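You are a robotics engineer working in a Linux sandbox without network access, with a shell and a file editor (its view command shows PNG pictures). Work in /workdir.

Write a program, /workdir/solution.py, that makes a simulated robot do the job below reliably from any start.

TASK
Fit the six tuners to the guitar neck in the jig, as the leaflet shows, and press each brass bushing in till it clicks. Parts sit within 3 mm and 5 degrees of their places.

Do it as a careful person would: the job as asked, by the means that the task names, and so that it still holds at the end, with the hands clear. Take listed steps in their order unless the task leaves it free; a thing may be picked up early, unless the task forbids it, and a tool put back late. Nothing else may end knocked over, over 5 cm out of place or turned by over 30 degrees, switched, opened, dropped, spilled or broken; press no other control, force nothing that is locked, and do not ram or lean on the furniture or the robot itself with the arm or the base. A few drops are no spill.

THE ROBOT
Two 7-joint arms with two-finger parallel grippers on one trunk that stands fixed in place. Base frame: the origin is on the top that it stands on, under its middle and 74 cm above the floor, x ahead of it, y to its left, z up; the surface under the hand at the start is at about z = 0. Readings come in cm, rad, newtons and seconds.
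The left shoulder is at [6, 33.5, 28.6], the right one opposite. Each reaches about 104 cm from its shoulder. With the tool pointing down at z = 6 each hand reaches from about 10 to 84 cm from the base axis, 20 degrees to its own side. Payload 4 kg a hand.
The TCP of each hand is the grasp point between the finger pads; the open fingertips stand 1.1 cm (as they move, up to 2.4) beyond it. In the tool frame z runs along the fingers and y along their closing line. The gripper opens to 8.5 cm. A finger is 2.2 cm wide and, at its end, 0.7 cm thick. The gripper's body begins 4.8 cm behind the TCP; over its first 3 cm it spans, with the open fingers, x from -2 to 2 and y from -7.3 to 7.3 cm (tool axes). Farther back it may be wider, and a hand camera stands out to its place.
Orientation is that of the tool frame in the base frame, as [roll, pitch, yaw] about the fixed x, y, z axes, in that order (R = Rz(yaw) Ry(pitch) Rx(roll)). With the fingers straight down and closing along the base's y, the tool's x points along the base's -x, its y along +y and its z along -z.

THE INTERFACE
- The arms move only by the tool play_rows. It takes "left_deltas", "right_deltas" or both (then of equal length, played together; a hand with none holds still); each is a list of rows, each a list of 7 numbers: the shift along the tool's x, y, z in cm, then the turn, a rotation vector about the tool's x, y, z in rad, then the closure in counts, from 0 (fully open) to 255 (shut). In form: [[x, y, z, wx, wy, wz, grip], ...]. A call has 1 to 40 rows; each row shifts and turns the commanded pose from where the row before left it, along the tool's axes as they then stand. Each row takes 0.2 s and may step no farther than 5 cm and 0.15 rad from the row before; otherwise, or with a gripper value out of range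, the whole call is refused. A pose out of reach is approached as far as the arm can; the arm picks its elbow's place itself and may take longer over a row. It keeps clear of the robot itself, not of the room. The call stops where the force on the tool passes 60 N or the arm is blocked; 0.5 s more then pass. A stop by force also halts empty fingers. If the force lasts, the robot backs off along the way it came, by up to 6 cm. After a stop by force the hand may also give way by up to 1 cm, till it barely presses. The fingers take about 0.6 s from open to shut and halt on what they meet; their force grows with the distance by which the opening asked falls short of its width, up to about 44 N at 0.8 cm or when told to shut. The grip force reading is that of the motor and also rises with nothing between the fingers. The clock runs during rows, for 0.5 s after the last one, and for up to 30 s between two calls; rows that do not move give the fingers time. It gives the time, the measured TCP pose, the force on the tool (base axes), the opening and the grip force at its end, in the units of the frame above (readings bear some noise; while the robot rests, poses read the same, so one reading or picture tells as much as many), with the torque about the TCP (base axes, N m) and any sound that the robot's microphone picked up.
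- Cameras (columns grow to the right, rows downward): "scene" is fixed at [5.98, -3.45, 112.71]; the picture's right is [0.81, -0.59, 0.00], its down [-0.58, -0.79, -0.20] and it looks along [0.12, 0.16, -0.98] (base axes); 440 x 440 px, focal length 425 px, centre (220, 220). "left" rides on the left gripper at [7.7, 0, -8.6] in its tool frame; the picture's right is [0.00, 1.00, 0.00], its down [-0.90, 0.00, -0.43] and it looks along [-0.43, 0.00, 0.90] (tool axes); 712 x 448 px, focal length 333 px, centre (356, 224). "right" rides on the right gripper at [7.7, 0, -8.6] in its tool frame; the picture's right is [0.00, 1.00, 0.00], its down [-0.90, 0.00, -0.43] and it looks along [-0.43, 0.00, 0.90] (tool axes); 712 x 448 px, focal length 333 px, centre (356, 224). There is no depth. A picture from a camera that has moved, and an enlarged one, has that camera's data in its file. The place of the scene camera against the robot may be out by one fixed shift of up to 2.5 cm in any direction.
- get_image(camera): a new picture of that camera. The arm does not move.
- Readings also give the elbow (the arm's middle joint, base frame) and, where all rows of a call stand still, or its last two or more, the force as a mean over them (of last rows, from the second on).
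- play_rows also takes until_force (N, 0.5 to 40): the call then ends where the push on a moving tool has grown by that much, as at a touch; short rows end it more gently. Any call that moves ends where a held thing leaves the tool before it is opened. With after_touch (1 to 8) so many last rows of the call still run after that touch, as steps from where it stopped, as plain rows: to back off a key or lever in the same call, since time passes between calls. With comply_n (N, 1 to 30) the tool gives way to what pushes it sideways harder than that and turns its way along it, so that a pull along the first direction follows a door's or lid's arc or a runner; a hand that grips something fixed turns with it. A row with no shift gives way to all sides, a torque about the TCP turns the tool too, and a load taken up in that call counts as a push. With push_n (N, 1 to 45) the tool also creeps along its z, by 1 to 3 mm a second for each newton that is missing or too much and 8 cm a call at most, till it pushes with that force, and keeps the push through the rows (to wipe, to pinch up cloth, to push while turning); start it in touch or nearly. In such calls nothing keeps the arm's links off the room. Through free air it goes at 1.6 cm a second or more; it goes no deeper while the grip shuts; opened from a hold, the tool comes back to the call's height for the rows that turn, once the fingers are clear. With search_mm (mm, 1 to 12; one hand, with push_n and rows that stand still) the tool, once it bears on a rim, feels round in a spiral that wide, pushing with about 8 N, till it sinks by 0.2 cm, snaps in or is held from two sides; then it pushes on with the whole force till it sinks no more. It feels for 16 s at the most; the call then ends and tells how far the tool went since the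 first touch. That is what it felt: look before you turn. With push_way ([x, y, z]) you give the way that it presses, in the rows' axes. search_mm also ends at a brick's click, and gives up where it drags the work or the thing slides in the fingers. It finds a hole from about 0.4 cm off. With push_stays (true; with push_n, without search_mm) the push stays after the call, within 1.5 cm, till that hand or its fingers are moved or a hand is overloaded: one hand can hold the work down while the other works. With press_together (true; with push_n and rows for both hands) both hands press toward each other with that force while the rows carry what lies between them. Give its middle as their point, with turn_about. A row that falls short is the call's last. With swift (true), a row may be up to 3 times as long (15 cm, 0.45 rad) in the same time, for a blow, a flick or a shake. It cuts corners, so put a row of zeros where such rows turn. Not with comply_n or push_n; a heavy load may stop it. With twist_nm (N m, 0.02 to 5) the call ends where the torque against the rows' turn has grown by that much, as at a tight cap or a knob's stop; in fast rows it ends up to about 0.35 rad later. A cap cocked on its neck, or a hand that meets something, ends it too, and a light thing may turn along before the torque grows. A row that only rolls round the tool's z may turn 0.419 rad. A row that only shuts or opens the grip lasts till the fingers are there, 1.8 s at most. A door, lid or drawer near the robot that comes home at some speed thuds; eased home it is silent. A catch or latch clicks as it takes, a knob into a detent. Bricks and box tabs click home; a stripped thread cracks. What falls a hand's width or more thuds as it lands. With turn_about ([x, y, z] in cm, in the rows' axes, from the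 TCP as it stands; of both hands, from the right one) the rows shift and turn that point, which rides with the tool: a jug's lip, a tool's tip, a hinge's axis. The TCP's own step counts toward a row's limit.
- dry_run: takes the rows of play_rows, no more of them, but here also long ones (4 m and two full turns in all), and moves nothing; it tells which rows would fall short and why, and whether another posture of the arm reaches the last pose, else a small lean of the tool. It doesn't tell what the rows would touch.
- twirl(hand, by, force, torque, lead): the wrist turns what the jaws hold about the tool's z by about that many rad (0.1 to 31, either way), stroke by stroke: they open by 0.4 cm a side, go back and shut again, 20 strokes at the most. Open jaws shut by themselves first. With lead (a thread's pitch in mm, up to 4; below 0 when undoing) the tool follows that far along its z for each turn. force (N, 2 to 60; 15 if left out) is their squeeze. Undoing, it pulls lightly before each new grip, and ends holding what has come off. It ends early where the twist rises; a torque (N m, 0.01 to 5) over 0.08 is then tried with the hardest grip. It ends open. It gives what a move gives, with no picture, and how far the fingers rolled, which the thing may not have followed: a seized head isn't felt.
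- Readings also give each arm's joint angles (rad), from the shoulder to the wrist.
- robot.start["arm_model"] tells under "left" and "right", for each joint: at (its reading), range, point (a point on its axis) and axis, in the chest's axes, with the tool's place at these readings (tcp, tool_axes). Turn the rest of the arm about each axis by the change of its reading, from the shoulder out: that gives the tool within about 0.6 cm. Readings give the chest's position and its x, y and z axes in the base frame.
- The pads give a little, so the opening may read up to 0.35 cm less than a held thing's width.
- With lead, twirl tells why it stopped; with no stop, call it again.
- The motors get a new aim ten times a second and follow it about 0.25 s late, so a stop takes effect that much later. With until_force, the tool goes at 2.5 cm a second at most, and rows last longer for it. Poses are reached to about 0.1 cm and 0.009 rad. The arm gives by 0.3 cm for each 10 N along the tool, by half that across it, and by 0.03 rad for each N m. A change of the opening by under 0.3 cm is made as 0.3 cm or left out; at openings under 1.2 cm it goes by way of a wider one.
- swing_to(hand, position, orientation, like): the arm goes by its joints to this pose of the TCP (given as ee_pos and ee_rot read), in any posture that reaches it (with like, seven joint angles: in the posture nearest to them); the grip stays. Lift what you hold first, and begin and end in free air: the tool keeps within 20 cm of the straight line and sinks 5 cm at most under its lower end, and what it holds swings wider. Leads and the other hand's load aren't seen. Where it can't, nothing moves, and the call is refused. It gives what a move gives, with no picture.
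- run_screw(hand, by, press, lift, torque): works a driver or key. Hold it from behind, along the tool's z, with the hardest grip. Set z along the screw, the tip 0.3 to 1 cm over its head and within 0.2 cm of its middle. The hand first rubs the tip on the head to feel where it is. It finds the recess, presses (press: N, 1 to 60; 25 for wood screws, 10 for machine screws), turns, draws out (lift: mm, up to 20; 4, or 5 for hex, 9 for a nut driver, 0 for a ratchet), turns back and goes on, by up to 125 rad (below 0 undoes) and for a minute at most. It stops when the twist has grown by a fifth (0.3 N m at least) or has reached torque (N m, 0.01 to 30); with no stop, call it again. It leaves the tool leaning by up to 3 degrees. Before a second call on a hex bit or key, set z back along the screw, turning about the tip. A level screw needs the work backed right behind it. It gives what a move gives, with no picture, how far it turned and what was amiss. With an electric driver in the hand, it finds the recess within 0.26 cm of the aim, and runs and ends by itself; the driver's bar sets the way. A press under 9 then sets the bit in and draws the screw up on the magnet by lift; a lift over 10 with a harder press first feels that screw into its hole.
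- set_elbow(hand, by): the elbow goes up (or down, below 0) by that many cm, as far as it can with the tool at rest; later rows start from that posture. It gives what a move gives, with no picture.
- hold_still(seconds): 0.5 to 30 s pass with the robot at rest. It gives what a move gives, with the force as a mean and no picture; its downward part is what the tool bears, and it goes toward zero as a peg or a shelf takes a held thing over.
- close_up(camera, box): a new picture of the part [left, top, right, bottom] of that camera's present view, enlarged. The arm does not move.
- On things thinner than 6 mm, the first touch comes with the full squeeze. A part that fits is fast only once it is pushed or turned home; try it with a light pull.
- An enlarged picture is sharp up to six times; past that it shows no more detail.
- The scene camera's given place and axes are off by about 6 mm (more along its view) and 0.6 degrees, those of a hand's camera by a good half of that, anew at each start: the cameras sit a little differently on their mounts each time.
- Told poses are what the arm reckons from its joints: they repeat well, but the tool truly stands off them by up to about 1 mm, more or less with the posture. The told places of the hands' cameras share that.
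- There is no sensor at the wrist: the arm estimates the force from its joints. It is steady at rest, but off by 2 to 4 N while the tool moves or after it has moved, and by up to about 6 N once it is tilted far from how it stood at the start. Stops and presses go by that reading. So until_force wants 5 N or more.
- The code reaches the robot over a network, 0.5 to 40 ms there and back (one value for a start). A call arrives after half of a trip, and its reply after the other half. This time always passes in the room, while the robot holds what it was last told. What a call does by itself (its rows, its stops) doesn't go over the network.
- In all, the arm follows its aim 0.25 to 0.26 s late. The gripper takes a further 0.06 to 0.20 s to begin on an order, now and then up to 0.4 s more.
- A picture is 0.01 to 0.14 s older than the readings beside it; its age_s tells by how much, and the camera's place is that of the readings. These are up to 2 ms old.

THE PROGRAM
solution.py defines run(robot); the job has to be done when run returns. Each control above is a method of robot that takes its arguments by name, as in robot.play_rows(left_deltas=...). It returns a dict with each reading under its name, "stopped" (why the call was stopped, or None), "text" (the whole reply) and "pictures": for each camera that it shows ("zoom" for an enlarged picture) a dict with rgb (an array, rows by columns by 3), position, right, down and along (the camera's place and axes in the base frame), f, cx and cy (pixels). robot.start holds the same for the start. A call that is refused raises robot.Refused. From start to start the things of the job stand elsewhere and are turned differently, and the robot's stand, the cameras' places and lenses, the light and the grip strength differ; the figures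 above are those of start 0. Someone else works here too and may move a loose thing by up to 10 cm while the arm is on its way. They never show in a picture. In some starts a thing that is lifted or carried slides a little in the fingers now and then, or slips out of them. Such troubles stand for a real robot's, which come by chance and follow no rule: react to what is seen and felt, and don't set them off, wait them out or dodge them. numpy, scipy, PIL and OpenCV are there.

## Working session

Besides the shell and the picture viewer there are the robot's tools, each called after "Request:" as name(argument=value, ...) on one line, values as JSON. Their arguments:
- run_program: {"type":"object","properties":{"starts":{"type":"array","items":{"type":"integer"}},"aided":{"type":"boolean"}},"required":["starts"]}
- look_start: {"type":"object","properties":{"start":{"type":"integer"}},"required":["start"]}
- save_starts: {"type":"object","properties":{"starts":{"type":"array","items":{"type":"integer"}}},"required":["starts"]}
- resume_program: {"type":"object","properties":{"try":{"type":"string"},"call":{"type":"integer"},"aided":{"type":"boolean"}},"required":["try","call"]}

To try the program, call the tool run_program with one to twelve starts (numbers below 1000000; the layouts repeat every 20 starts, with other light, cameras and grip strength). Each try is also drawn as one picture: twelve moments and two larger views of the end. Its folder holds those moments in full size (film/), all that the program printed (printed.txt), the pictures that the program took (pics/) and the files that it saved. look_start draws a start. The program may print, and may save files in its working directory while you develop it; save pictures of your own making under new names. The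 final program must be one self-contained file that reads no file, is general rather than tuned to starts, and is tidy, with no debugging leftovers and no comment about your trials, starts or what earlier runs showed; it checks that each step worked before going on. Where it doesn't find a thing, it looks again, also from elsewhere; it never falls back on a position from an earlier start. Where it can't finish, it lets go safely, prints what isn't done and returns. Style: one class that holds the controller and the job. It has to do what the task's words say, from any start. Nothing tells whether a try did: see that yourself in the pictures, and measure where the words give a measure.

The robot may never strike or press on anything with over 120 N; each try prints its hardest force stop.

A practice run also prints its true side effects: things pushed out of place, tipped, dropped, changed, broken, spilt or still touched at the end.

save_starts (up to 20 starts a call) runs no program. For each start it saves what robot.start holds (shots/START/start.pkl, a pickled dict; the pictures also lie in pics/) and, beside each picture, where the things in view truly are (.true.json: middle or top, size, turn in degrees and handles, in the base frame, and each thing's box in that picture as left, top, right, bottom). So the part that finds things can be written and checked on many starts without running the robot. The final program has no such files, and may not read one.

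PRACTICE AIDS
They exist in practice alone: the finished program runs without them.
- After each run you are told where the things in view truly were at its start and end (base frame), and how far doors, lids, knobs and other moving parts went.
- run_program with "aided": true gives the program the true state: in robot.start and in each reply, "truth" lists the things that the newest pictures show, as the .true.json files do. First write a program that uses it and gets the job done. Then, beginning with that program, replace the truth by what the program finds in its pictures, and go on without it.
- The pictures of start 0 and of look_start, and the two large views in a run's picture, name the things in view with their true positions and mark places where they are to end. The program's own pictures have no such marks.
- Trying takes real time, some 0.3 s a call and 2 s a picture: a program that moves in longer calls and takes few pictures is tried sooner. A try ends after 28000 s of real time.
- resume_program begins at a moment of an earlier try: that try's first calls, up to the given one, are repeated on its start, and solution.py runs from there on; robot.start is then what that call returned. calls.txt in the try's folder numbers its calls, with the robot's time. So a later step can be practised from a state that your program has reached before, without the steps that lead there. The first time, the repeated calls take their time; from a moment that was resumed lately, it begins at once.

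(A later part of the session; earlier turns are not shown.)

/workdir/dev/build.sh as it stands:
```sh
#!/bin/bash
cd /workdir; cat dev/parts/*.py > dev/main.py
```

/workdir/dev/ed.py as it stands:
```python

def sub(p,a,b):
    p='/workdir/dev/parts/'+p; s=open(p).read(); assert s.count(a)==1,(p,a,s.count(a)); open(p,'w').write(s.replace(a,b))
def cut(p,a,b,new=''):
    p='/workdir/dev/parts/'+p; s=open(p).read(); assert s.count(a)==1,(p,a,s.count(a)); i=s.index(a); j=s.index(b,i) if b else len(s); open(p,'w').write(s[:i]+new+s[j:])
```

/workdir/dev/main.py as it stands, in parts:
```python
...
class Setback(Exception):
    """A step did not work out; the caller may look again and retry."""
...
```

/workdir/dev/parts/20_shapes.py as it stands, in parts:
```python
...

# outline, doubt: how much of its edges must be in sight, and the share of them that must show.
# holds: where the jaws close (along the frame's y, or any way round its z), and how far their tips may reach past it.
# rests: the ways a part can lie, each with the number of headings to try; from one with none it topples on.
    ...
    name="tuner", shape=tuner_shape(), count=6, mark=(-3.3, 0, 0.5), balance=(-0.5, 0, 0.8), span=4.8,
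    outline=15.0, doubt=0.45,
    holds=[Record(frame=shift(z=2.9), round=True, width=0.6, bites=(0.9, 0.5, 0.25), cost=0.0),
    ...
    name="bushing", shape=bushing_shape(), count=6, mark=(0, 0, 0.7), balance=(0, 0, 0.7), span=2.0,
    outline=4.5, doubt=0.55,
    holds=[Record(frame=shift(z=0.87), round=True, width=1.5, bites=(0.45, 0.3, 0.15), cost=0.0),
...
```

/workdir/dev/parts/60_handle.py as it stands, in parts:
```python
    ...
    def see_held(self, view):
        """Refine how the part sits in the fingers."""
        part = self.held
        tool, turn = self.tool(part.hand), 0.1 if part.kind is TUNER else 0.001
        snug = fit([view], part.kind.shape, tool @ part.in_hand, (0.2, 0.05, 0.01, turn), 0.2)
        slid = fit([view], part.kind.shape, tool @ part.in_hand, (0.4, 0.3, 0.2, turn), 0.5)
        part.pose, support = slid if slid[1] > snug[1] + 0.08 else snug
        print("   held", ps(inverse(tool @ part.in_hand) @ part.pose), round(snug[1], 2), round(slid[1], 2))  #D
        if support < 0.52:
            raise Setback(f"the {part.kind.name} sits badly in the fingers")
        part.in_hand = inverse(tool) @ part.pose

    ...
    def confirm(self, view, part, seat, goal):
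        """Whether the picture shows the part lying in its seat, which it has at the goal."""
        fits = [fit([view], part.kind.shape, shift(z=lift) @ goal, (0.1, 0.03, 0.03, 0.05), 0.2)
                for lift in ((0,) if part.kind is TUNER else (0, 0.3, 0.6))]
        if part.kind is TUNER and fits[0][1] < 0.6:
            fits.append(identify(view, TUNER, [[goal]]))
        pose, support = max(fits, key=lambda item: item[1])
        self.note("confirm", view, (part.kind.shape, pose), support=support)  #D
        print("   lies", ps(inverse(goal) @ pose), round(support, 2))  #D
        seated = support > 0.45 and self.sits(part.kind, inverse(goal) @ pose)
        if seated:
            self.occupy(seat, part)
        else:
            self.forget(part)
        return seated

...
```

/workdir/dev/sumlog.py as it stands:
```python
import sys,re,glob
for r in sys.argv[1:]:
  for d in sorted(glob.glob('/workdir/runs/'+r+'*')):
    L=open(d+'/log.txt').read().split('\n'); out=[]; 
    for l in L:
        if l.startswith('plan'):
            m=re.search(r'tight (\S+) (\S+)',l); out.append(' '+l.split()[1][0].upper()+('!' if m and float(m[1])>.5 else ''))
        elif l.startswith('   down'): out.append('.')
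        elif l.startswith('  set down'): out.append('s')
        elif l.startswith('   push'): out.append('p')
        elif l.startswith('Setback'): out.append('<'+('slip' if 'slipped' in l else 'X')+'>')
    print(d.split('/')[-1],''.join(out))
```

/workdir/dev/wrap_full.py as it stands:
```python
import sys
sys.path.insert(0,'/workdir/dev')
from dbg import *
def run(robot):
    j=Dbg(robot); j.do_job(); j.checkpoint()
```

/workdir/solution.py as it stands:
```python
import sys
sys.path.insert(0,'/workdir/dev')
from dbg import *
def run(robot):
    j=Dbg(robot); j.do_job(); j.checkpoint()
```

```bash
cd /workdir; python3 dev/sumlog.py 042; for s in 22 27 30 31; do echo == $s; grep -B5 -A5 "^Setback" runs/042_start$s/log.txt | grep -v -E "state|  at " | cut -c1-170; done
```

```text
042_start21  T. T. T. T. T. T. N. B.p B.p B.p B.p B.p B.p
042_start22  T. T. T.... T. T. T. N. B.p B.p B.pp B.pp B.p Bs B<X> Bs B.p
042_start23  T. T. T.. T. T... T. N. B.p B.pp B.p B.p B.p B.p
042_start26  T. T. T. T.. T. T. N. B.p B.p B.p B.p B.p B.p
042_start27  T. T. T. T. T. T.. N. B.p B..p B.p B.p B<X>s B............p B.p
042_start28  T. T. T. T. T. T. N. B.p B.p B.p B.p B.p B.p
042_start29  T. T. T.. T<slip> T. T. T. N. B.pp B.p B..p B.pp B.p B...p
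042_start30  T.. T. T. Ts T.. T.. T. N. B<X> B.p B.p B..p B.p B.p Bs Bs B.pp
042_start31  T. T.. T. T.. T. T. N. Bs B..pp B.p B<X>s B.p B.p Bs B.p B<X> Bs B.p
042_start32  T. T.. T.... Ts T. T....... T.. N. B...p B.p B.p B.p B.p B.p
== 22
  set down [ 44.8  -54.36   0.97] y-82.3 t102.0
  109 examine [ 44.71 -54.26   0.66] y-41.9 t73.9 0.71
plan bushing [ 44.71 -54.26   0.66] y-41.9 t73.9 right 2.99 [0.   1.33 2.54] y89.9 t48.0 tight 0.0 6.0 t 680
  110 examine [ 44.65 -54.28   0.75] y-43.9 t90.0 0.85
Setback: the bushing lies otherwise than was thought.
plan bushing [ 44.65 -54.28   0.75] y-43.9 t90.0 right 4.98 [0.01 1.43 2.65] y-90.4 t30.0 tight 0.0 6.0 t 693
  111 examine [ 44.6  -54.19   0.75] y-43.5 t90.0 0.85
  112 near [ 44.61 -54.17   0.75] y-43.4 t90.0 0.76
== 27
plan bushing [ 35.98 -38.2   -0.  ] y0.0 t0.0 right 0.56 [0.14 0.14 2.82] y45.0 t6.0 tight 0.0 6.0 t 664
  104 examine [ 36.01 -38.18  -0.  ] y-0.0 t0.0 0.78
  105 near [ 36.01 -38.2   -0.  ] y0.0 t0.0 0.67
  grip 1.4 [ 0.02  0.03 -0.04] y0.2 t0.1
   held [ 0.   -0.01 -0.01] y-0.0 t0.0 0.51 0.53
Setback: the bushing sits badly in the fingers.
  set down [ 36.08 -38.21  -0.  ] y0.2 t0.2
plan bushing [ 36.08 -38.21  -0.  ] y0.2 t0.2 right 0.43 [0.14 0.14 2.82] y45.0 t6.0 tight 0.0 6.0 t 731
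  106 examine [ 36.03 -38.22  -0.  ] y0.2 t0.2 0.78
== 30
   final head [-0.07  0.05 -0.03] heel [-57.67  -0.1   -0.15]
plan bushing [45.9   6.38 -0.  ] y0.0 t0.0 left 0.25 [0.   0.   2.83] y-180.0 t0.0 tight 0.0 6.0 t 495
  73 examine [45.98  6.29 -0.  ] y0.0 t0.0 0.82
  74 near [45.98  6.29 -0.  ] y0.0 t0.0 0.4
Setback: the bushing has moved.
  75 examine [49.55 -2.95  1.1 ] y-0.0 t180.0 0.69
plan bushing [21.08  6.63 -0.  ] y0.0 t0.0 left 0.38 [ 0.   -0.    2.83] y120.0 t0.0 tight 0.0 6.0 t 515
== 31
  92 near [ 15.46 -24.29  -0.  ] y-0.0 t0.1 0.79
  grip 1.4 [ 0.02 -0.04  0.05] y-0.0 t0.3
   held [-0.14  0.06 -0.01] y-0.0 t0.2 0.81 0.84
  93 seat [22.27  1.02  3.09] y89.6 t0.3 | [20.24  4.95 10.87] y0.1 t0.3 0.66
   held [ 0.1   0.09 -0.01] y0.0 t0.1 0.5 0.56
Setback: the bushing sits badly in the fingers.
  set down [ 15.48 -24.3   -0.01] y-0.0 t0.3
plan bushing [ 15.48 -24.3   -0.01] y-0.0 t0.3 left 0.36 [0.2  0.   2.82] y-180.0 t6.0 tight 0.0 6.0 t 597
  94 examine [ 15.45 -24.34  -0.01] y-0.0 t0.3 0.86
--
   >> play_rows ['heard: snap']
   push 28 [ 0.    0.01 -0.04] y-0.0 t0.2 [-1.8, -5.3, 27.9] 1 0.84
plan bushing [37.47 -2.36  0.66] y-6.1 t74.7 left 3.2 [0.01 1.24 2.58] y-90.3 t36.0 tight 0.0 6.0 t 804
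  115 examine [37.5  -2.45  0.45] y-5.2 t67.0 0.85
Setback: the bushing lies otherwise than was thought.
plan bushing [37.5  -2.45  0.45] y-5.2 t67.0 left 2.78 [0.   1.13 2.83] y90.0 t30.0 tight 0.0 6.0 t 832
  116 examine [37.46 -2.59  0.45] y-4.9 t67.0 0.87
  117 near [37.45 -2.6   0.45] y-4.1 t67.0 0.88
```

```bash
cd /workdir; grep -A34 " t 731" runs/042_start27/log.txt | cut -c1-150; python3 - <<'E'
import glob,re,numpy as np
S=[]
for f in sorted(glob.glob('/workdir/runs/0[34]*_start*/log.txt')):
    kind=None
    for l in open(f):
        if l.startswith('plan'): kind=l.split()[1]
        if l.startswith('   held'):
            a,b=map(float,l.split()[-2:]); S.append((kind,a,b,f[14:25],l.strip()))
for k in ('tuner','bushing'):
    X=[s for s in S if s[0]==k]; print(k,len(X),np.histogram([max(s[1:3]) for s in X],np.arange(.2,.96,.05))[0])
    for s in sorted(X,key=lambda s:max(s[1:3]))[:12]: print(s[3:])
E
```

```text
  state t0731 t 731.2
plan bushing [ 36.08 -38.21  -0.  ] y0.2 t0.2 right 0.43 [0.14 0.14 2.82] y45.0 t6.0 tight 0.0 6.0 t 731
  106 examine [ 36.03 -38.22  -0.  ] y0.2 t0.2 0.78
  107 near [ 36.05 -38.2   -0.  ] y0.2 t0.2 0.7
  grip 1.4 [-0.01  0.01 -0.  ] y0.2 t0.1
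   held [ 0.01 -0.02 -0.01] y-0.0 t0.1 0.53 0.55
  108 seat [29.11 -4.8   3.12] y135.1 t0.2 | [30.57 -3.38 10.81] y60.1 t0.2 0.74
   held [ 0.13  0.01 -0.2 ] y-0.1 t3.7 0.57 0.65
  109 seat [29.1  -4.85  3.11] y135.2 t0.1 | [30.59 -3.25  6.79] y60.0 t3.7 0.75
   down (0, 0, 0) True [-0.03 -0.    1.75] y-165.2 t0.2
   down (0, 0, 0) True [-0.05 -0.04  1.97] y-165.2 t0.2
   down (1, 0, 0) True [-0.07 -0.16  1.96] y-165.2 t0.2
   down (-1, 0, 0) True [0.06 0.08 1.96] y-165.0 t0.2
   down (0, 1, 0) True [ 0.05 -0.04  1.97] y-165.0 t0.2
   down (0, -1, 0) True [-0.09  0.05  1.91] y-165.0 t0.3
   held [ 0.03 -0.04 -0.01] y0.0 t0.0 0.58 0.62
  110 seat [29.17 -4.81  3.1 ] y135.0 t0.0 | [30.53 -3.29  6.82] y60.1 t0.2 0.72
   down (0, 0, 0) True [-0.02 -0.01  1.76] y-164.9 t0.2
   down (0, 0, 0) True [-0.04 -0.03  1.95] y-164.9 t0.3
   down (1, 0, 0) True [-0.07 -0.04  1.95] y-164.9 t0.3
   down (-1, 0, 0) True [0.07 0.07 1.96] y-165.0 t0.3
   down (0, 1, 0) True [ 0.11 -0.03  1.95] y-165.0 t0.3
   down (0, -1, 0) False [-0.08  0.02  0.98] y-164.9 t0.3
  111 seat [29.12 -4.79  3.12] y135.1 t0.2 0.75
  112 confirm [30.64 -3.38  3.82] y-134.7 t0.1 0.52
   lies [-0.05  0.09 -0.  ] y0.2 t0.1 0.52
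   touch [-0.17  0.09 -0.13] y-0.1 t0.1 0.76
   >> play_rows ['heard: snap']
   push 28 [-0.19 -0.01  0.04] y-0.1 t0.3 [-2.5, -5.9, 27.3] 1 0.83
  state t0815 t 815.7
plan bushing [ 36.68 -43.18  -0.  ] y0.0 t0.0 right 0.36 [ 0.   -0.    2.83] y105.0 t0.0 tight 0.0 6.0 t 816
  113 examine [ 36.72 -43.18   0.  ] y0.0 t0.0 0.79
  114 near [ 36.71 -43.19  -0.  ] y0.0 t0.0 0.78
  grip 1.4 [-0.03 -0.04  0.01] y0.0 t0.2
   held [ 0.02  0.1  -0.02] y0.0 t0.2 0.72 0.75
  115 seat [29.16 -4.83  3.09] y135.0 t0.0 | [27.55 -0.59 10.79] y0.0 t0.2 0.74
tuner 509 [  0   0   0   0   0   0   0   0   0   2  26 154 207 117   3]
('030_start5/', 'held [ 0.17 -0.05 -0.06] y-0.5 t0.4 0.61 0.65')
('033_start12', 'held [-0.01  0.03 -0.01] y0.1 t0.1 0.69 0.68')
('030_start5/', 'held [ 0.05 -0.02 -0.07] y0.0 t0.4 0.69 0.7')
('033_start10', 'held [-0.04 -0.01  0.01] y-0.2 t0.4 0.7 0.61')
('033_start15', 'held [-0.04 -0.02  0.  ] y-0.1 t0.5 0.7 0.63')
('041_start16', 'held [ 0.02 -0.   -0.01] y0.3 t0.4 0.69 0.7')
('031_start0/', 'held [ 0.02 -0.05 -0.  ] y-0.5 t0.3 0.71 0.56')
('040_start2/', 'held [-0.01  0.03 -0.01] y-0.1 t0.3 0.71 0.61')
('042_start23', 'held [-0.   -0.04 -0.04] y0.1 t0.5 0.7 0.71')
('042_start30', 'held [ 0.01  0.01 -0.01] y-0.3 t0.5 0.71 0.64')
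('033_start13', 'held [ 0.02 -0.06 -0.03] y0.0 t0.2 0.72 0.72')
('033_start19', 'held [-0.04 -0.04 -0.02] y-0.3 t0.4 0.72 0.72')
bushing 444 [  0   0   0   1   1   2   2   2   9  33  74 134 125  45  16]
('033_start19', 'held [-0.36 -0.14 -0.01] y0.0 t0.1 0.36 0.38')
('032_start4/', 'held [0.07 0.39 0.13] y0.1 t9.2 0.34 0.43')
('032_start4/', 'held [-0.08 -0.    0.  ] y0.0 t0.0 0.47 0.41')
('032_start1/', 'held [-0.01  0.04 -0.  ] y-0.0 t0.1 0.48 0.48')
('032_start4/', 'held [0.   0.05 0.  ] y0.0 t0.1 0.5 0.42')
('042_start27', 'held [ 0.   -0.01 -0.01] y-0.0 t0.0 0.51 0.53')
('042_start27', 'held [ 0.01 -0.02 -0.01] y-0.0 t0.1 0.53 0.55')
('042_start31', 'held [ 0.1   0.09 -0.01] y0.0 t0.1 0.5 0.56')
('040_start3/', 'held [-0.04  0.06  0.  ] y0.0 t0.0 0.6 0.54')
('042_start21', 'held [-0.01  0.03 -0.01] y0.0 t0.1 0.6 0.57')
('042_start27', 'held [ 0.03 -0.04 -0.01] y0.0 t0.0 0.58 0.62')
('031_start11', 'held [ 0.01 -0.02 -0.01] y-0.0 t0.1 0.63 0.62')
```

```bash
cd /workdir; python3 - <<'E'
import cv2,numpy as np
ims=[]
for f in ('runs/042_start27/o109.jpg','runs/042_start27/o110.jpg','runs/042_start27/o112.jpg','runs/042_start27/o115.jpg'):
    im=cv2.imread(f); ims.append((255*(im/255)**.7).astype(np.uint8))
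cv2.imwrite('/tmp/a.png',np.vstack([np.hstack(ims[:2]),np.hstack(ims[2:])]))
E
```

```text
(no output)
```

View /tmp/a.png

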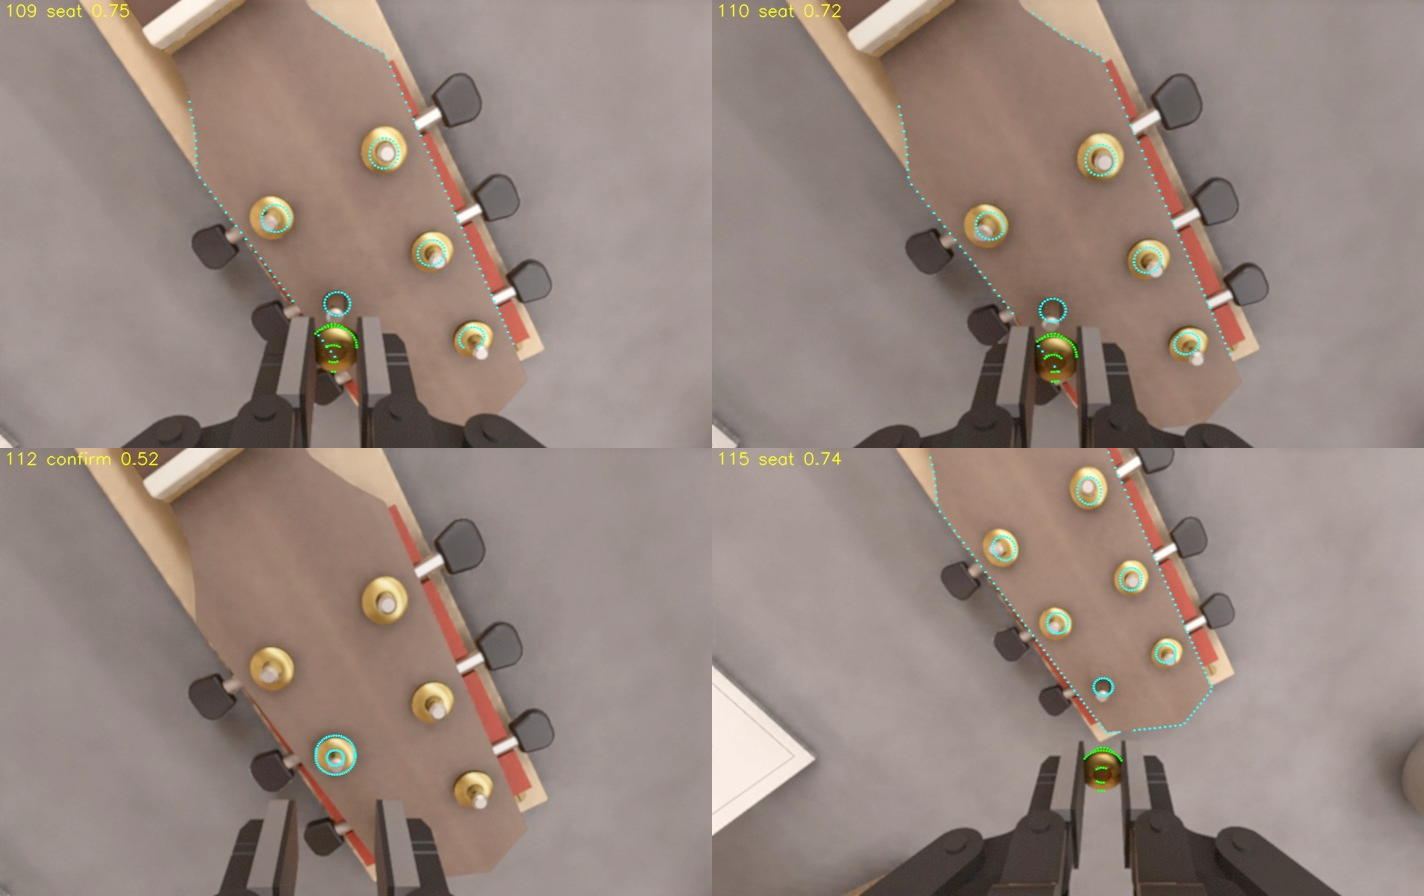

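```bash
cd /workdir; python3 - <<'E'
import glob,re,numpy as np,collections
D=collections.defaultdict(list)
for f in sorted(glob.glob('/workdir/runs/0[34]*_start*/log.txt')):
    if f[14:17]<'032': continue
    kind=None; L=open(f).read().split('\n')
    for i,l in enumerate(L):
        if l.startswith('plan'): kind=l.split()[1]
        m=re.match(r'\s+\d+ (near|seat|neck|jig|wide|examine) .* ([-0-9.]+)$',l)
        if m:
            tag=m[1]
            if tag=='examine': tag+='-take' if L[i-1].startswith('plan') else '-scan'
            if tag in('near','seat','examine-take'): tag+='-'+kind
            D[tag].append(float(m[2]))
        m=re.match(r'\s+neck \[.*\] .* ([-0-9.]+)$',l)
        if m and 'False' not in l: D['spot'].append(float(m[1]))
        m=re.match(r'\s+fixture.* ([-0-9.]+)$',l)
        if m: D['fixture'].append(float(m[1]))
b=np.arange(.2,.96,.05); print(' '*22,' '.join('%4d'%round(100*x) for x in b[:-1]))
for k,v in sorted(D.items()): print('%-22s'%k,' '.join('%4d'%n for n in np.histogram(np.clip(v,.2,.94),b)[0]))
E
```

```text
                         20   25   30   35   40   45   50   55   60   65   70   75   80   85   90
examine-scan            309  135   73   38   13   20   15   31   68  123  165  118   85   31   30
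examine-take-bushing      3    1    0    7    1    0    3    0    1   15    5   88  124   70   10
examine-take-tuner        0    0    0    0    0    1    0    0    5   34  102  104   50    0    0
fixture                   0    0    0    2    0    3    9   36   89  101   74   77   17   14  100
jig                       0    0    0    0    0    0    0    0    2    5    4    5    4    9   12
near-bushing              0    0    0    3    5    0    1    3   10   19   30   81  103   39    1
near-tuner                0    0    0    0    0    0    2    4   13   44  119   81   28    0    0
neck                      0    0    0    0    0    0    0    0    0    1    3   10   26   35   11
seat-bushing              0    0    0    0    0    1   17   31   52  113  168  149   71   10    1
seat-tuner                0    0    0    0    0    1    9   63  155  191  190   52    3    0    0
spot                      0    0    0    0    0    0    0    0    1    1    2    8   24    4    0
wide                      0    0    0    0    0    0    0    1   16   55  124   25    1    0    0
```

```bash
cd /workdir; for f in runs/03[2-9]_start*/log.txt runs/04*_start*/log.txt; do grep -H -B3 "bushing has moved" $f | grep -E "examine|near" | cut -c6-110; done; echo; for f in runs/03[2-9]_start*/log.txt runs/04*_start*/log.txt; do grep -H -B2 "bushing is not where" $f | grep -E "examine|plan" | cut -c6-90; done
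```

```text
033_start10/log.txt-  65 examine [46.02  6.3  -0.  ] y0.0 t0.0 0.83
033_start10/log.txt-  66 near [46.01  6.3  -0.  ] y0.0 t0.0 0.4
033_start14/log.txt-  69 examine [29.29 19.89  0.  ] y0.0 t0.0 0.77
033_start14/log.txt-  70 near [29.29 19.89  0.  ] y0.0 t0.0 0.38
033_start15/log.txt-  94 examine [ 22.03 -25.72  -0.  ] y0.0 t0.0 0.8
033_start15/log.txt-  95 near [ 22.03 -25.72   0.  ] y0.0 t0.0 0.39
033_start17/log.txt-  92 examine [ 16.93 -34.09  -0.  ] y0.0 t0.0 0.85
033_start17/log.txt-  93 near [ 16.93 -34.09  -0.  ] y0.0 t0.0 0.42
035_start5/log.txt-  86 examine [ 25.91 -14.9    0.  ] y0.0 t0.0 0.79
035_start5/log.txt-  87 near [ 25.91 -14.9    0.  ] y0.0 t0.0 0.4
042_start30/log.txt-  73 examine [45.98  6.29 -0.  ] y0.0 t0.0 0.82
042_start30/log.txt-  74 near [45.98  6.29 -0.  ] y0.0 t0.0 0.4

032_start3/log.txt-plan bushing [60.8 -8.3 -0. ] y-0.0 t0.0 right 0.21 [0.   0.   2.8
032_start3/log.txt-  209 examine [60.83 -7.99  0.75] y127.1 t90.0 0.06
032_start4/log.txt-plan bushing [24.93 -6.73  1.1 ] y0.0 t179.9 right 10.38 [ 0.85  0
032_start4/log.txt-  164 examine [32.83 -6.85  6.25] y174.7 t67.0 0.36
032_start4/log.txt-plan bushing [32.15 -5.53  6.55] y-178.4 t90.0 right 6.48 [ 0.18 -
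032_start4/log.txt-  177 examine [32.08  4.89  1.09] y-0.3 t154.8 0.4
032_start4/log.txt-plan bushing [24.96 -6.83  1.1 ] y0.0 t179.9 right 10.47 [ 0.85  0
032_start4/log.txt-  179 examine [32.64 -7.16  6.25] y8.2 t67.0 0.38
032_start4/log.txt-plan bushing [25.01 -6.83  1.1 ] y-165.5 t180.0 right 10.39 [-0.82
032_start4/log.txt-  182 examine [32.85 -7.19  6.25] y4.7 t67.0 0.36
032_start4/log.txt-plan bushing [32.13 -5.51  6.55] y-177.6 t90.0 right 6.37 [ 0.17 -
032_start4/log.txt-  186 examine [31.97  4.98  1.09] y0.2 t154.5 0.39
032_start4/log.txt-plan bushing [24.96 -6.81  1.1 ] y-0.0 t179.9 right 10.47 [ 0.85  
032_start4/log.txt-  188 examine [32.75 -7.15  6.25] y8.3 t67.0 0.37
032_start4/log.txt-plan bushing [32.11 -8.33  6.55] y179.9 t90.0 right 3.91 [-0.29  1
032_start4/log.txt-  192 examine [ 32.25 -18.64   1.16] y-0.3 t156.8 0.35
032_start4/log.txt-plan bushing [24.97 -6.77  1.1 ] y-0.0 t179.9 right 11.01 [ 0.85  
032_start4/log.txt-  194 examine [32.78 -6.87  6.25] y174.5 t67.0 0.37
032_start6/log.txt-plan bushing [ 31.6 -29.9   0. ] y-0.0 t0.0 left 0.3 [-0.    0.   
032_start6/log.txt-  103 examine [ 32.24 -30.44   0.45] y159.0 t67.0 0.03
039_start5/log.txt-plan drag bushing [ 25.88 -10.7    0.45] y179.0 t67.0 left [-2.8 -
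040_start3/log.txt-plan bushing [ 23.37 -10.18  -0.  ] y0.0 t0.0 left 0.25 [-0.   -0.
040_start3/log.txt-  92 examine [ 21.38 -10.09   0.75] y64.1 t90.0 0.24
041_start16/log.txt-plan bushing [20.16 18.7  -0.  ] y0.0 t0.0 right 0.29 [0.   0.   
041_start16/log.txt-  246 examine [21.61 19.77  0.75] y-83.1 t90.0 0.25
```

```bash
cd /workdir; cat > /tmp/e.py <<'E'
from ed import *
sub('60_handle.py','''        if support < 0.52:
            raise Setback(f"the {part.kind.name} sits badly''','''        if support < part.kind.firm:
            raise Setback(f"the {part.kind.name} sits badly''')
sub('60_handle.py','seated = support > 0.45 and','seated = support > 0.41 and')
sub('20_shapes.py','outline=15.0, doubt=0.45,','outline=15.0, doubt=0.45, firm=0.52,')
sub('20_shapes.py','outline=4.5, doubt=0.55,','outline=4.5, doubt=0.55, firm=0.42,')
sub('20_shapes.py','''# outline, doubt: how much of its edges must be in sight, and the share of them that must show.
''','''# outline: the length of a part's edges that must be in sight; doubt, firm: the share that must show, loose and held.
''')
E
dev/pd /tmp/e.py; sh dev/build.sh; cp dev/wrap_full.py solution.py
```

```text
(no output)
```

Request:
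run_program(starts=[33,34,35,36,37,38,39,40,44,45])

```text
start 33: the program ran to its end; ended at 757 s after 420 calls; force stops 0; side effects: none; picture: runs/043_start33/film.png
truly, at the start (base frame, cm): fretted guitar neck middle [53.3, -7.8, 1.4], turned -46.0 degrees; tuner middle [16.1, -12.5, 1.9], turned -137.0 degrees; tuner middle [12.3, -1.0, 1.9], turned -160.0 degrees; tuner middle [19.7, -19.5, 1.9], turned 150.0 degrees; tuner middle [19.2, 6.3, 1.9], turned 92.0 degrees; tuner middle [13.9, 13.3, 1.9], turned 135.0 degrees; tuner middle [26.7, 21.9, 1.9], turned 67.0 degrees; brass bushing middle [4.3, -20.0, 0.6], turned -87.0 degrees; brass bushing middle [62.5, -30.2, 0.6], turned -180.0 degrees; brass bushing middle [45.4, -42.6, 0.6], turned -12.0 degrees; brass bushing middle [35.4, -39.5, 0.6], turned -105.0 degrees; brass bushing middle [23.4, -34.7, 0.6], turned -62.0 degrees; brass bushing middle [32.1, -36.9, 0.6], turned -29.0 degrees; leaflet middle [60.4, 8.1, 13.3], turned -46.0 degrees
truly, at the end (base frame, cm): fretted guitar neck middle [46.5, -22.3, 4.5], turned -45.0 degrees; tuner middle [29.3, -10.4, 3.9], turned -45.0 degrees; tuner middle [26.6, -7.4, 3.9], turned -46.0 degrees; tuner middle [34.7, -5.0, 3.9], turned 136.0 degrees; tuner middle [23.9, -4.4, 3.9], turned -45.0 degrees; tuner middle [31.7, -2.3, 3.9], turned 136.0 degrees; tuner middle [28.8, 0.4, 3.9], turned 134.0 degrees; brass bushing middle [27.7, -6.3, 4.4], turned -107.0 degrees; brass bushing middle [30.6, -3.4, 4.4], turned 179.0 degrees; brass bushing middle [27.7, -0.7, 4.4], turned 8.0 degrees; brass bushing middle [33.6, -6.1, 4.4], turned -98.0 degrees; brass bushing middle [30.4, -9.3, 4.4], turned -100.0 degrees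; brass bushing middle [25.1, -3.3, 4.4], turned 20.0 degrees
Setback: the tuner slipped out of the fingers.
The job is done.

start 34: the program ran to its end; ended at 1081 s after 568 calls; force stops 0; side effects: none; picture: runs/043_start34/film.png
truly, at the start (base frame, cm): fretted guitar neck middle [51.6, -7.1, 1.4], turned -94.0 degrees; tuner middle [32.1, 35.0, 1.9], turned 111.0 degrees; tuner middle [37.8, 47.7, 1.9], turned -26.0 degrees; tuner middle [16.9, 19.1, 1.9], turned -64.0 degrees; tuner middle [49.1, 41.4, 1.9], turned -82.0 degrees; tuner middle [56.4, 46.6, 1.9], turned 148.0 degrees; tuner middle [15.9, 33.3, 1.9], turned 40.0 degrees; brass bushing middle [27.6, 27.2, 0.6], turned 165.0 degrees; brass bushing middle [29.3, 19.9, 0.6], turned 19.0 degrees; leaflet middle [70.3, 2.8, 13.3], turned -93.0 degrees
truly, at the end (base frame, cm): fretted guitar neck middle [37.2, 1.4, 4.5], turned -90.0 degrees; tuner middle [33.4, 22.0, 3.9], turned -89.0 degrees; tuner middle [33.9, 30.0, 3.9], turned -90.0 degrees; tuner middle [40.7, 30.0, 3.9], turned 90.0 degrees; tuner middle [33.7, 26.0, 3.9], turned -91.0 degrees; tuner middle [40.8, 26.0, 3.9], turned 90.0 degrees; tuner middle [41.0, 22.0, 3.9], turned 89.0 degrees; brass bushing middle [39.3, 26.0, 4.4], turned 172.0 degrees; brass bushing middle [35.4, 30.0, 4.4], turned -68.0 degrees; brass bushing middle [35.2, 26.0, 4.4], turned 157.0 degrees; brass bushing middle [39.1, 30.0, 4.4], turned 22.0 degrees; brass bushing middle [39.5, 22.0, 4.4], turned 20.0 degrees; brass bushing middle [35.0, 22.0, 4.4], turned 39.0 degrees
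Setback: the tuner slipped out of the fingers.
REFUSED left [[-0.063  0.688  0.014  1.801 -0.051  1.281 -0.045]
 [ 0.198  0.728  0.615  1.95   0.514  1.066 -2.349]] it found no way there; nothing moved
Setback: the tuner slipped out of the fingers.
Setback: the tuner slipped out of the fingers.
Setback: the bushing has moved.
The job is done.

start 35: the program ran to its end; ended at 799 s after 452 calls; force stops 0; side effects: none; picture: runs/043_start35/film.png
truly, at the start (base frame, cm): fretted guitar neck middle [45.1, -15.1, 1.4], turned -95.0 degrees; tuner middle [43.3, 48.7, 1.9], turned -13.0 degrees; tuner middle [13.3, 14.0, 1.9], turned 111.0 degrees; tuner middle [6.8, 19.5, 1.9], turned 93.0 degrees; tuner middle [25.4, 28.1, 1.9], turned -27.0 degrees; tuner middle [26.3, 37.2, 1.9], turned -85.0 degrees; tuner middle [41.8, 34.6, 1.9], turned 96.0 degrees; leaflet middle [65.0, 8.3, 13.3], turned -92.0 degrees; strap pins carton middle [65.2, -43.0, 21.0], turned -98.0 degrees; nut blanks carton middle [65.2, 42.0, 4.2], turned -93.0 degrees; dots carton middle [65.2, -36.0, 4.2], turned -90.0 degrees
truly, at the end (base frame, cm): fretted guitar neck middle [32.2, -3.5, 4.5], turned -90.0 degrees; tuner middle [35.7, 25.1, 3.9], turned 90.0 degrees; tuner middle [36.0, 17.0, 3.9], turned 90.0 degrees; tuner middle [35.8, 21.0, 3.9], turned 89.0 degrees; tuner middle [28.4, 17.0, 3.9], turned -90.0 degrees; tuner middle [28.7, 21.0, 3.9], turned -90.0 degrees; tuner middle [28.9, 25.0, 3.9], turned -90.0 degrees; brass bushing middle [30.2, 21.1, 4.4], turned -59.0 degrees; brass bushing middle [34.5, 17.0, 4.4], turned 71.0 degrees; brass bushing middle [34.3, 21.0, 4.4], turned -112.0 degrees; brass bushing middle [30.4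, 25.1, 4.4], turned -159.0 degrees; brass bushing middle [30.0, 17.1, 4.4], turned 78.0 degrees; brass bushing middle [34.1, 25.0, 4.4], turned -29.0 degrees
Setback: the bushing has moved.
The job is done.

start 36: the program ran to its end; ended at 1144 s after 627 calls; force stops 0; side effects: none; picture: runs/043_start36/film.png
truly, at the start (base frame, cm): fretted guitar neck middle [52.0, 0.9, 1.4], turned 91.0 degrees; tuner middle [39.3, 42.7, 1.9], turned 117.0 degrees; tuner middle [17.6, 34.4, 1.9], turned 126.0 degrees; tuner middle [20.4, 27.5, 1.9], turned -66.0 degrees; tuner middle [42.6, 48.9, 1.9], turned 175.0 degrees; tuner middle [51.2, 50.9, 1.9], turned 102.0 degrees; tuner middle [53.0, 43.1, 1.9], turned -81.0 degrees; brass bushing middle [44.4, 1.2, 0.6], turned 123.0 degrees; nut blanks carton middle [70.2, 47.0, 4.2], turned -93.0 degrees; leaflet middle [69.1, 13.5, 13.3], turned -92.0 degrees; fret wire carton middle [70.2, 65.0, 4.2], turned -88.0 degrees; dots carton middle [70.2, -31.0, 4.2], turned -90.0 degrees
truly, at the end (base frame, cm): fretted guitar neck middle [37.1, 1.3, 4.5], turned -90.0 degrees; tuner middle [40.6, 30.0, 3.9], turned 90.0 degrees; tuner middle [33.6, 25.9, 3.9], turned -90.0 degrees; tuner middle [33.4, 21.9, 3.9], turned -90.0 degrees; tuner middle [33.8, 30.0, 3.9], turned -90.0 degrees; tuner middle [40.8, 26.0, 3.9], turned 90.0 degrees; tuner middle [41.0, 22.0, 3.9], turned 90.0 degrees; brass bushing middle [35.1, 25.9, 4.4], turned 52.0 degrees; brass bushing middle [39.0, 29.9, 4.4], turned -23.0 degrees; brass bushing middle [34.9, 21.9, 4.4], turned 175.0 degrees; brass bushing middle [35.3, 29.9, 4.4], turned -39.0 degrees; brass bushing middle [39.4, 21.9, 4.4], turned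 154.0 degrees; brass bushing middle [39.2, 25.9, 4.4], turned 114.0 degrees
Setback: the tuner slipped out of the fingers.
Setback: the tuner lies otherwise than was thought.
Setback: the tuner does not go into its seat.
Setback: the tuner lies otherwise than was thought.
Setback: the tuner lies otherwise than was thought.
Setback: the bushing has moved.
The job is done.

start 37: the program ran to its end; ended at 1137 s after 592 calls; force stops 0; side effects: none; picture: runs/043_start37/film.png
truly, at the start (base frame, cm): fretted guitar neck middle [50.3, -36.3, 1.4], turned -90.0 degrees; tuner middle [30.9, -4.4, 1.9], turned -168.0 degrees; tuner middle [48.6, -0.1, 1.9], turned -98.0 degrees; tuner middle [15.2, -15.1, 1.9], turned -74.0 degrees; tuner middle [56.7, -9.9, 1.9], turned 1.0 degrees; tuner middle [59.5, 2.9, 1.9], turned 7.0 degrees; tuner middle [50.4, 19.5, 1.9], turned -55.0 degrees; brass bushing middle [43.5, -46.5, 0.6], turned -145.0 degrees; brass bushing middle [42.3, -2.7, 0.6], turned 78.0 degrees; brass bushing middle [30.4, -40.4, 0.6], turned -43.0 degrees; dots carton middle [70.2, -71.0, 4.2], turned -90.0 degrees; leaflet middle [71.3, -32.3, 13.3], turned -90.0 degrees; nut blanks carton middle [70.2, 7.0, 4.2], turned -93.0 degrees
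truly, at the end (base frame, cm): fretted guitar neck middle [37.3, -38.7, 4.5], turned -90.0 degrees; tuner middle [33.5, -18.1, 3.9], turned -90.0 degrees; tuner middle [33.7, -14.0, 3.9], turned -90.0 degrees; tuner middle [41.1, -18.0, 3.9], turned 90.0 degrees; tuner middle [33.9, -10.0, 3.9], turned -90.0 degrees; tuner middle [40.9, -14.0, 3.9], turned 90.0 degrees; tuner middle [40.6, -10.0, 3.9], turned 90.0 degrees; brass bushing middle [39.3, -14.1, 4.4], turned -68.0 degrees; brass bushing middle [35.2, -14.1, 4.4], turned -122.0 degrees; brass bushing middle [35.0, -18.1, 4.4], turned 14.0 degrees; brass bushing middle [39.1, -10.1, 4.4], turned -114.0 degrees; brass bushing middle [35.4, -10.1, 4.4], turned -78.0 degrees; brass bushing middle [39.5, -18.1, 4.4], turned -44.0 degrees
Setback: the tuner slipped out of the fingers.
Setback: the bushing sits badly in the fingers.
Setback: the bushing slipped out of the fingers.
Setback: the bushing slipped out of the fingers.
Setback: the bushing lies otherwise than was thought.
The job is done.

start 38: the program ran to its end; ended at 736 s after 421 calls; force stops 0; side effects: none; picture: runs/043_start38/film.png
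truly, at the start (base frame, cm): fretted guitar neck middle [43.2, -13.0, 1.4], turned -91.0 degrees; tuner middle [32.1, 40.4, 1.9], turned 57.0 degrees; tuner middle [24.0, 20.5, 1.9], turned -167.0 degrees; tuner middle [48.0, 54.0, 1.9], turned -78.0 degrees; tuner middle [13.1, 26.1, 1.9], turned -62.0 degrees; tuner middle [48.0, 23.9, 1.9], turned -111.0 degrees; tuner middle [45.0, 33.8, 1.9], turned 162.0 degrees; brass bushing middle [50.7, 8.6, 0.6], turned 40.0 degrees; leaflet middle [65.6, 3.0, 13.3], turned -90.0 degrees; nut blanks carton middle [65.2, 42.0, 4.2], turned -93.0 degrees; fret wire carton middle [65.2, 60.0, 4.2], turned -88.0 degrees
truly, at the end (base frame, cm): fretted guitar neck middle [32.2, -3.6, 4.5], turned -90.0 degrees; tuner middle [35.8, 21.0, 3.9], turned 89.0 degrees; tuner middle [28.4, 17.0, 3.9], turned -89.0 degrees; tuner middle [35.6, 25.1, 3.9], turned 90.0 degrees; tuner middle [28.6, 21.0, 3.9], turned -89.0 degrees; tuner middle [36.0, 17.0, 3.9], turned 89.0 degrees; tuner middle [28.8, 25.0, 3.9], turned -90.0 degrees; brass bushing middle [30.1, 21.0, 4.4], turned 53.0 degrees; brass bushing middle [29.9, 17.0, 4.4], turned -111.0 degrees; brass bushing middle [34.2, 21.1, 4.4], turned -72.0 degrees; brass bushing middle [34.4, 17.1, 4.4], turned -22.0 degrees; brass bushing middle [34.0, 25.1, 4.4], turned -159.0 degrees; brass bushing middle [30.3, 25.0, 4.4], turned 22.0 degrees
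The job is done.

start 39: the program ran to its end; ended at 755 s after 430 calls; force stops 0; side effects: none; picture: runs/043_start39/film.png
truly, at the start (base frame, cm): fretted guitar neck middle [55.5, -14.7, 1.4], turned -44.0 degrees; tuner middle [20.6, 12.7, 1.9], turned 49.0 degrees; tuner middle [16.9, -19.4, 1.9], turned 7.0 degrees; tuner middle [16.7, 6.5, 1.9], turned -43.0 degrees; tuner middle [21.5, -10.8, 1.9], turned 35.0 degrees; tuner middle [13.3, 19.4, 1.9], turned -2.0 degrees; tuner middle [11.8, -3.8, 1.9], turned -75.0 degrees; brass bushing middle [50.5, 1.9, 0.6], turned -16.0 degrees; brass bushing middle [45.3, -40.8, 0.6], turned -171.0 degrees; brass bushing middle [36.9, -21.7, 0.6], turned -94.0 degrees; brass bushing middle [37.3, -39.4, 0.6], turned 104.0 degrees; brass bushing middle [24.2, -26.1, 0.6], turned 148.0 degrees; brass bushing middle [37.4, -32.4, 0.6], turned -148.0 degrees; leaflet middle [65.5, 6.0, 13.3], turned -45.0 degrees
truly, at the end (base frame, cm): fretted guitar neck middle [46.5, -22.2, 4.5], turned -45.0 degrees; tuner middle [31.6, -2.3, 3.9], turned 135.0 degrees; tuner middle [34.6, -5.0, 3.9], turned 136.0 degrees; tuner middle [23.9, -4.4, 3.9], turned -46.0 degrees; tuner middle [29.3, -10.3, 3.9], turned -45.0 degrees; tuner middle [28.7, 0.4, 3.9], turned 136.0 degrees; tuner middle [26.6, -7.4, 3.9], turned -45.0 degrees; brass bushing middle [25.0, -3.3, 4.4], turned -44.0 degrees; brass bushing middle [27.6, -0.7, 4.4], turned -156.0 degrees; brass bushing middle [30.4, -9.2, 4.4], turned -167.0 degrees; brass bushing middle [30.6, -3.4, 4.4], turned 171.0 degrees; brass bushing middle [27.7, -6.3, 4.4], turned 164.0 degrees; brass bushing middle [33.5, -6.0, 4.4], turned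 -113.0 degrees; fret wire carton middle [24.9, 46.1, 4.2], turned -43.0 degrees
The job is done.

start 40: the program ran to its end; ended at 955 s after 554 calls; force stops 0; side effects: none; picture: runs/043_start40/film.png
truly, at the start (base frame, cm): fretted guitar neck middle [44.2, -10.2, 1.4], turned -92.0 degrees; tuner middle [47.7, 37.3, 1.9], turned -159.0 degrees; tuner middle [26.2, 37.3, 1.9], turned 131.0 degrees; tuner middle [38.1, 39.3, 1.9], turned 45.0 degrees; tuner middle [58.3, 26.9, 1.9], turned -90.0 degrees; tuner middle [38.9, 31.6, 1.9], turned 60.0 degrees; tuner middle [42.8, 51.0, 1.9], turned 9.0 degrees; brass bushing middle [53.4, 22.9, 0.6], turned 84.0 degrees; brass bushing middle [26.1, -20.3, 0.6], turned 69.0 degrees; brass bushing middle [26.0, -12.1, 0.7], turned 88.0 degrees; nut blanks carton middle [65.2, 42.0, 4.2], turned -93.0 degrees; fret wire carton middle [65.2, 60.0, 4.2], turned -88.0 degrees; leaflet middle [66.2, -0.3, 13.3], turned -91.0 degrees
truly, at the end (base frame, cm): fretted guitar neck middle [32.2, -3.6, 4.5], turned -90.0 degrees; tuner middle [36.0, 17.0, 3.9], turned 91.0 degrees; tuner middle [28.7, 21.0, 3.9], turned -90.0 degrees; tuner middle [28.9, 25.0, 3.9], turned -90.0 degrees; tuner middle [35.8, 21.0, 3.9], turned 91.0 degrees; tuner middle [28.4, 17.0, 3.9], turned -91.0 degrees; tuner middle [35.6, 25.0, 3.9], turned 90.0 degrees; brass bushing middle [30.2, 21.0, 4.4], turned 103.0 degrees; brass bushing middle [34.3, 21.0, 4.4], turned 109.0 degrees; brass bushing middle [30.4, 25.0, 4.4], turned -63.0 degrees; brass bushing middle [34.1, 25.0, 4.4], turned 28.0 degrees; brass bushing middle [30.0, 17.0, 4.4], turned -84.0 degrees
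Setback: the tuner does not go into its seat.
Setback: the tuner lies otherwise than was thought.
The job is done.

start 44: the program ran to its end; ended at 1027 s after 524 calls; force stops 0; side effects: none; picture: runs/043_start44/film.png
truly, at the start (base frame, cm): fretted guitar neck middle [45.2, -3.1, 1.4], turned -90.0 degrees; tuner middle [35.5, 55.4, 1.9], turned 123.0 degrees; tuner middle [40.7, 45.9, 1.9], turned -75.0 degrees; tuner middle [13.7, 2.8, 1.9], turned 6.0 degrees; tuner middle [52.4, 17.2, 1.9], turned 160.0 degrees; tuner middle [44.9, 37.7, 1.9], turned 19.0 degrees; tuner middle [58.3, 27.5, 1.9], turned -67.0 degrees; brass bushing middle [26.6, 12.8, 0.6], turned 91.0 degrees; brass bushing middle [30.1, 35.4, 0.6], turned -30.0 degrees; leaflet middle [65.6, 3.0, 13.3], turned -90.0 degrees; strap pins carton middle [65.2, -43.0, 21.0], turned -98.0 degrees; dots carton middle [65.2, -36.0, 4.2], turned -90.0 degrees; nut blanks carton middle [65.2, 42.0, 4.2], turned -93.0 degrees
truly, at the end (base frame, cm): fretted guitar neck middle [32.2, -3.5, 4.5], turned -90.0 degrees; tuner middle [35.6, 25.1, 3.9], turned 90.0 degrees; tuner middle [35.8, 21.0, 3.9], turned 90.0 degrees; tuner middle [28.4, 17.0, 3.9], turned -89.0 degrees; tuner middle [28.6, 21.0, 3.9], turned -91.0 degrees; tuner middle [28.8, 25.0, 3.9], turned -90.0 degrees; tuner middle [36.0, 17.0, 3.9], turned 89.0 degrees; brass bushing middle [30.2, 21.1, 4.4], turned -113.0 degrees; brass bushing middle [30.0, 17.1, 4.4], turned 63.0 degrees; brass bushing middle [34.1, 25.1, 4.4], turned 88.0 degrees; brass bushing middle [30.4, 25.1, 4.4], turned -9.0 degrees; brass bushing middle [34.3, 21.1, 4.4], turned -145.0 degrees; brass bushing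 middle [34.5, 17.1, 4.4], turned -130.0 degrees
REFUSED right [[ 1.271  0.948  0.436  1.311  0.288  0.361  2.189]
 [ 0.855  0.89  -0.175  1.197 -0.582  0.527 -2.066]] it found no way there; nothing moved
REFUSED right [[ 1.271  0.948  0.436  1.311  0.288  0.361  2.189]
 [ 1.063  0.919  0.13   1.254 -0.147  0.444  0.062]] it found no way there; nothing moved
REFUSED right [[ 1.063  0.918  0.131  1.255 -0.154  0.442  0.072]
 [ 0.855  0.89  -0.175  1.197 -0.582  0.527 -2.066]] it found no way there; nothing moved
Setback: the bushing is not where it was.
Setback: the bushing is not where it was.
The job is done.

start 45: the program ran to its end; ended at 919 s after 466 calls; force stops 0; side effects: none; picture: runs/043_start45/film.png
truly, at the start (base frame, cm): fretted guitar neck middle [56.5, -16.2, 1.4], turned -44.0 degrees; tuner middle [27.2, 21.7, 1.9], turned -33.0 degrees; tuner middle [13.7, 8.7, 1.9], turned 158.0 degrees; tuner middle [45.8, 21.1, 1.9], turned -109.0 degrees; tuner middle [11.3, -16.1, 1.9], turned 8.0 degrees; tuner middle [28.7, 12.8, 1.9], turned 173.0 degrees; tuner middle [21.8, 15.6, 1.9], turned -10.0 degrees; brass bushing middle [14.3, -22.4, 0.6], turned 38.0 degrees; brass bushing middle [29.7, -33.0, 0.6], turned 44.0 degrees; brass bushing middle [25.9, -14.9, 0.6], turned 19.0 degrees; brass bushing middle [19.6, -28.4, 0.6], turned 115.0 degrees; brass bushing middle [44.3, -35.3, 1.4], turned -140.0 degrees; brass bushing middle [23.2, -18.2, 0.6], turned 135.0 degrees; leaflet middle [65.9, 0.3, 13.3], turned -48.0 degrees; nut blanks carton middle [37.6, 33.4, 4.2], turned -48.0 degrees
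truly, at the end (base frame, cm): fretted guitar neck middle [46.5, -22.2, 4.5], turned -45.0 degrees; tuner middle [31.7, -2.3, 3.9], turned 135.0 degrees; tuner middle [23.9, -4.4, 3.9], turned -45.0 degrees; tuner middle [28.7, 0.4, 3.9], turned 134.0 degrees; tuner middle [29.3, -10.3, 3.9], turned -45.0 degrees; tuner middle [26.6, -7.4, 3.9], turned -45.0 degrees; tuner middle [34.6, -4.9, 3.9], turned 136.0 degrees; brass bushing middle [25.0, -3.3, 4.4], turned 81.0 degrees; brass bushing middle [30.6, -3.3, 4.4], turned 50.0 degrees; brass bushing middle [30.4, -9.2, 4.4], turned 2.0 degrees; brass bushing middle [33.6, -6.0, 4.4], turned 143.0 degrees; brass bushing middle [27.6, -0.7, 4.4], turned -34.0 degrees; brass bushing middle [27.7, -6.2, 4.4], turned 147.0 degrees; fret wire carton middle [24.9, 46.1, 4.2], turned -43.0 degrees
Setback: the tuner slipped out of the fingers.
Setback: the tuner slipped out of the fingers.
Setback: the neck slipped out of the fingers.
The job is done.
```

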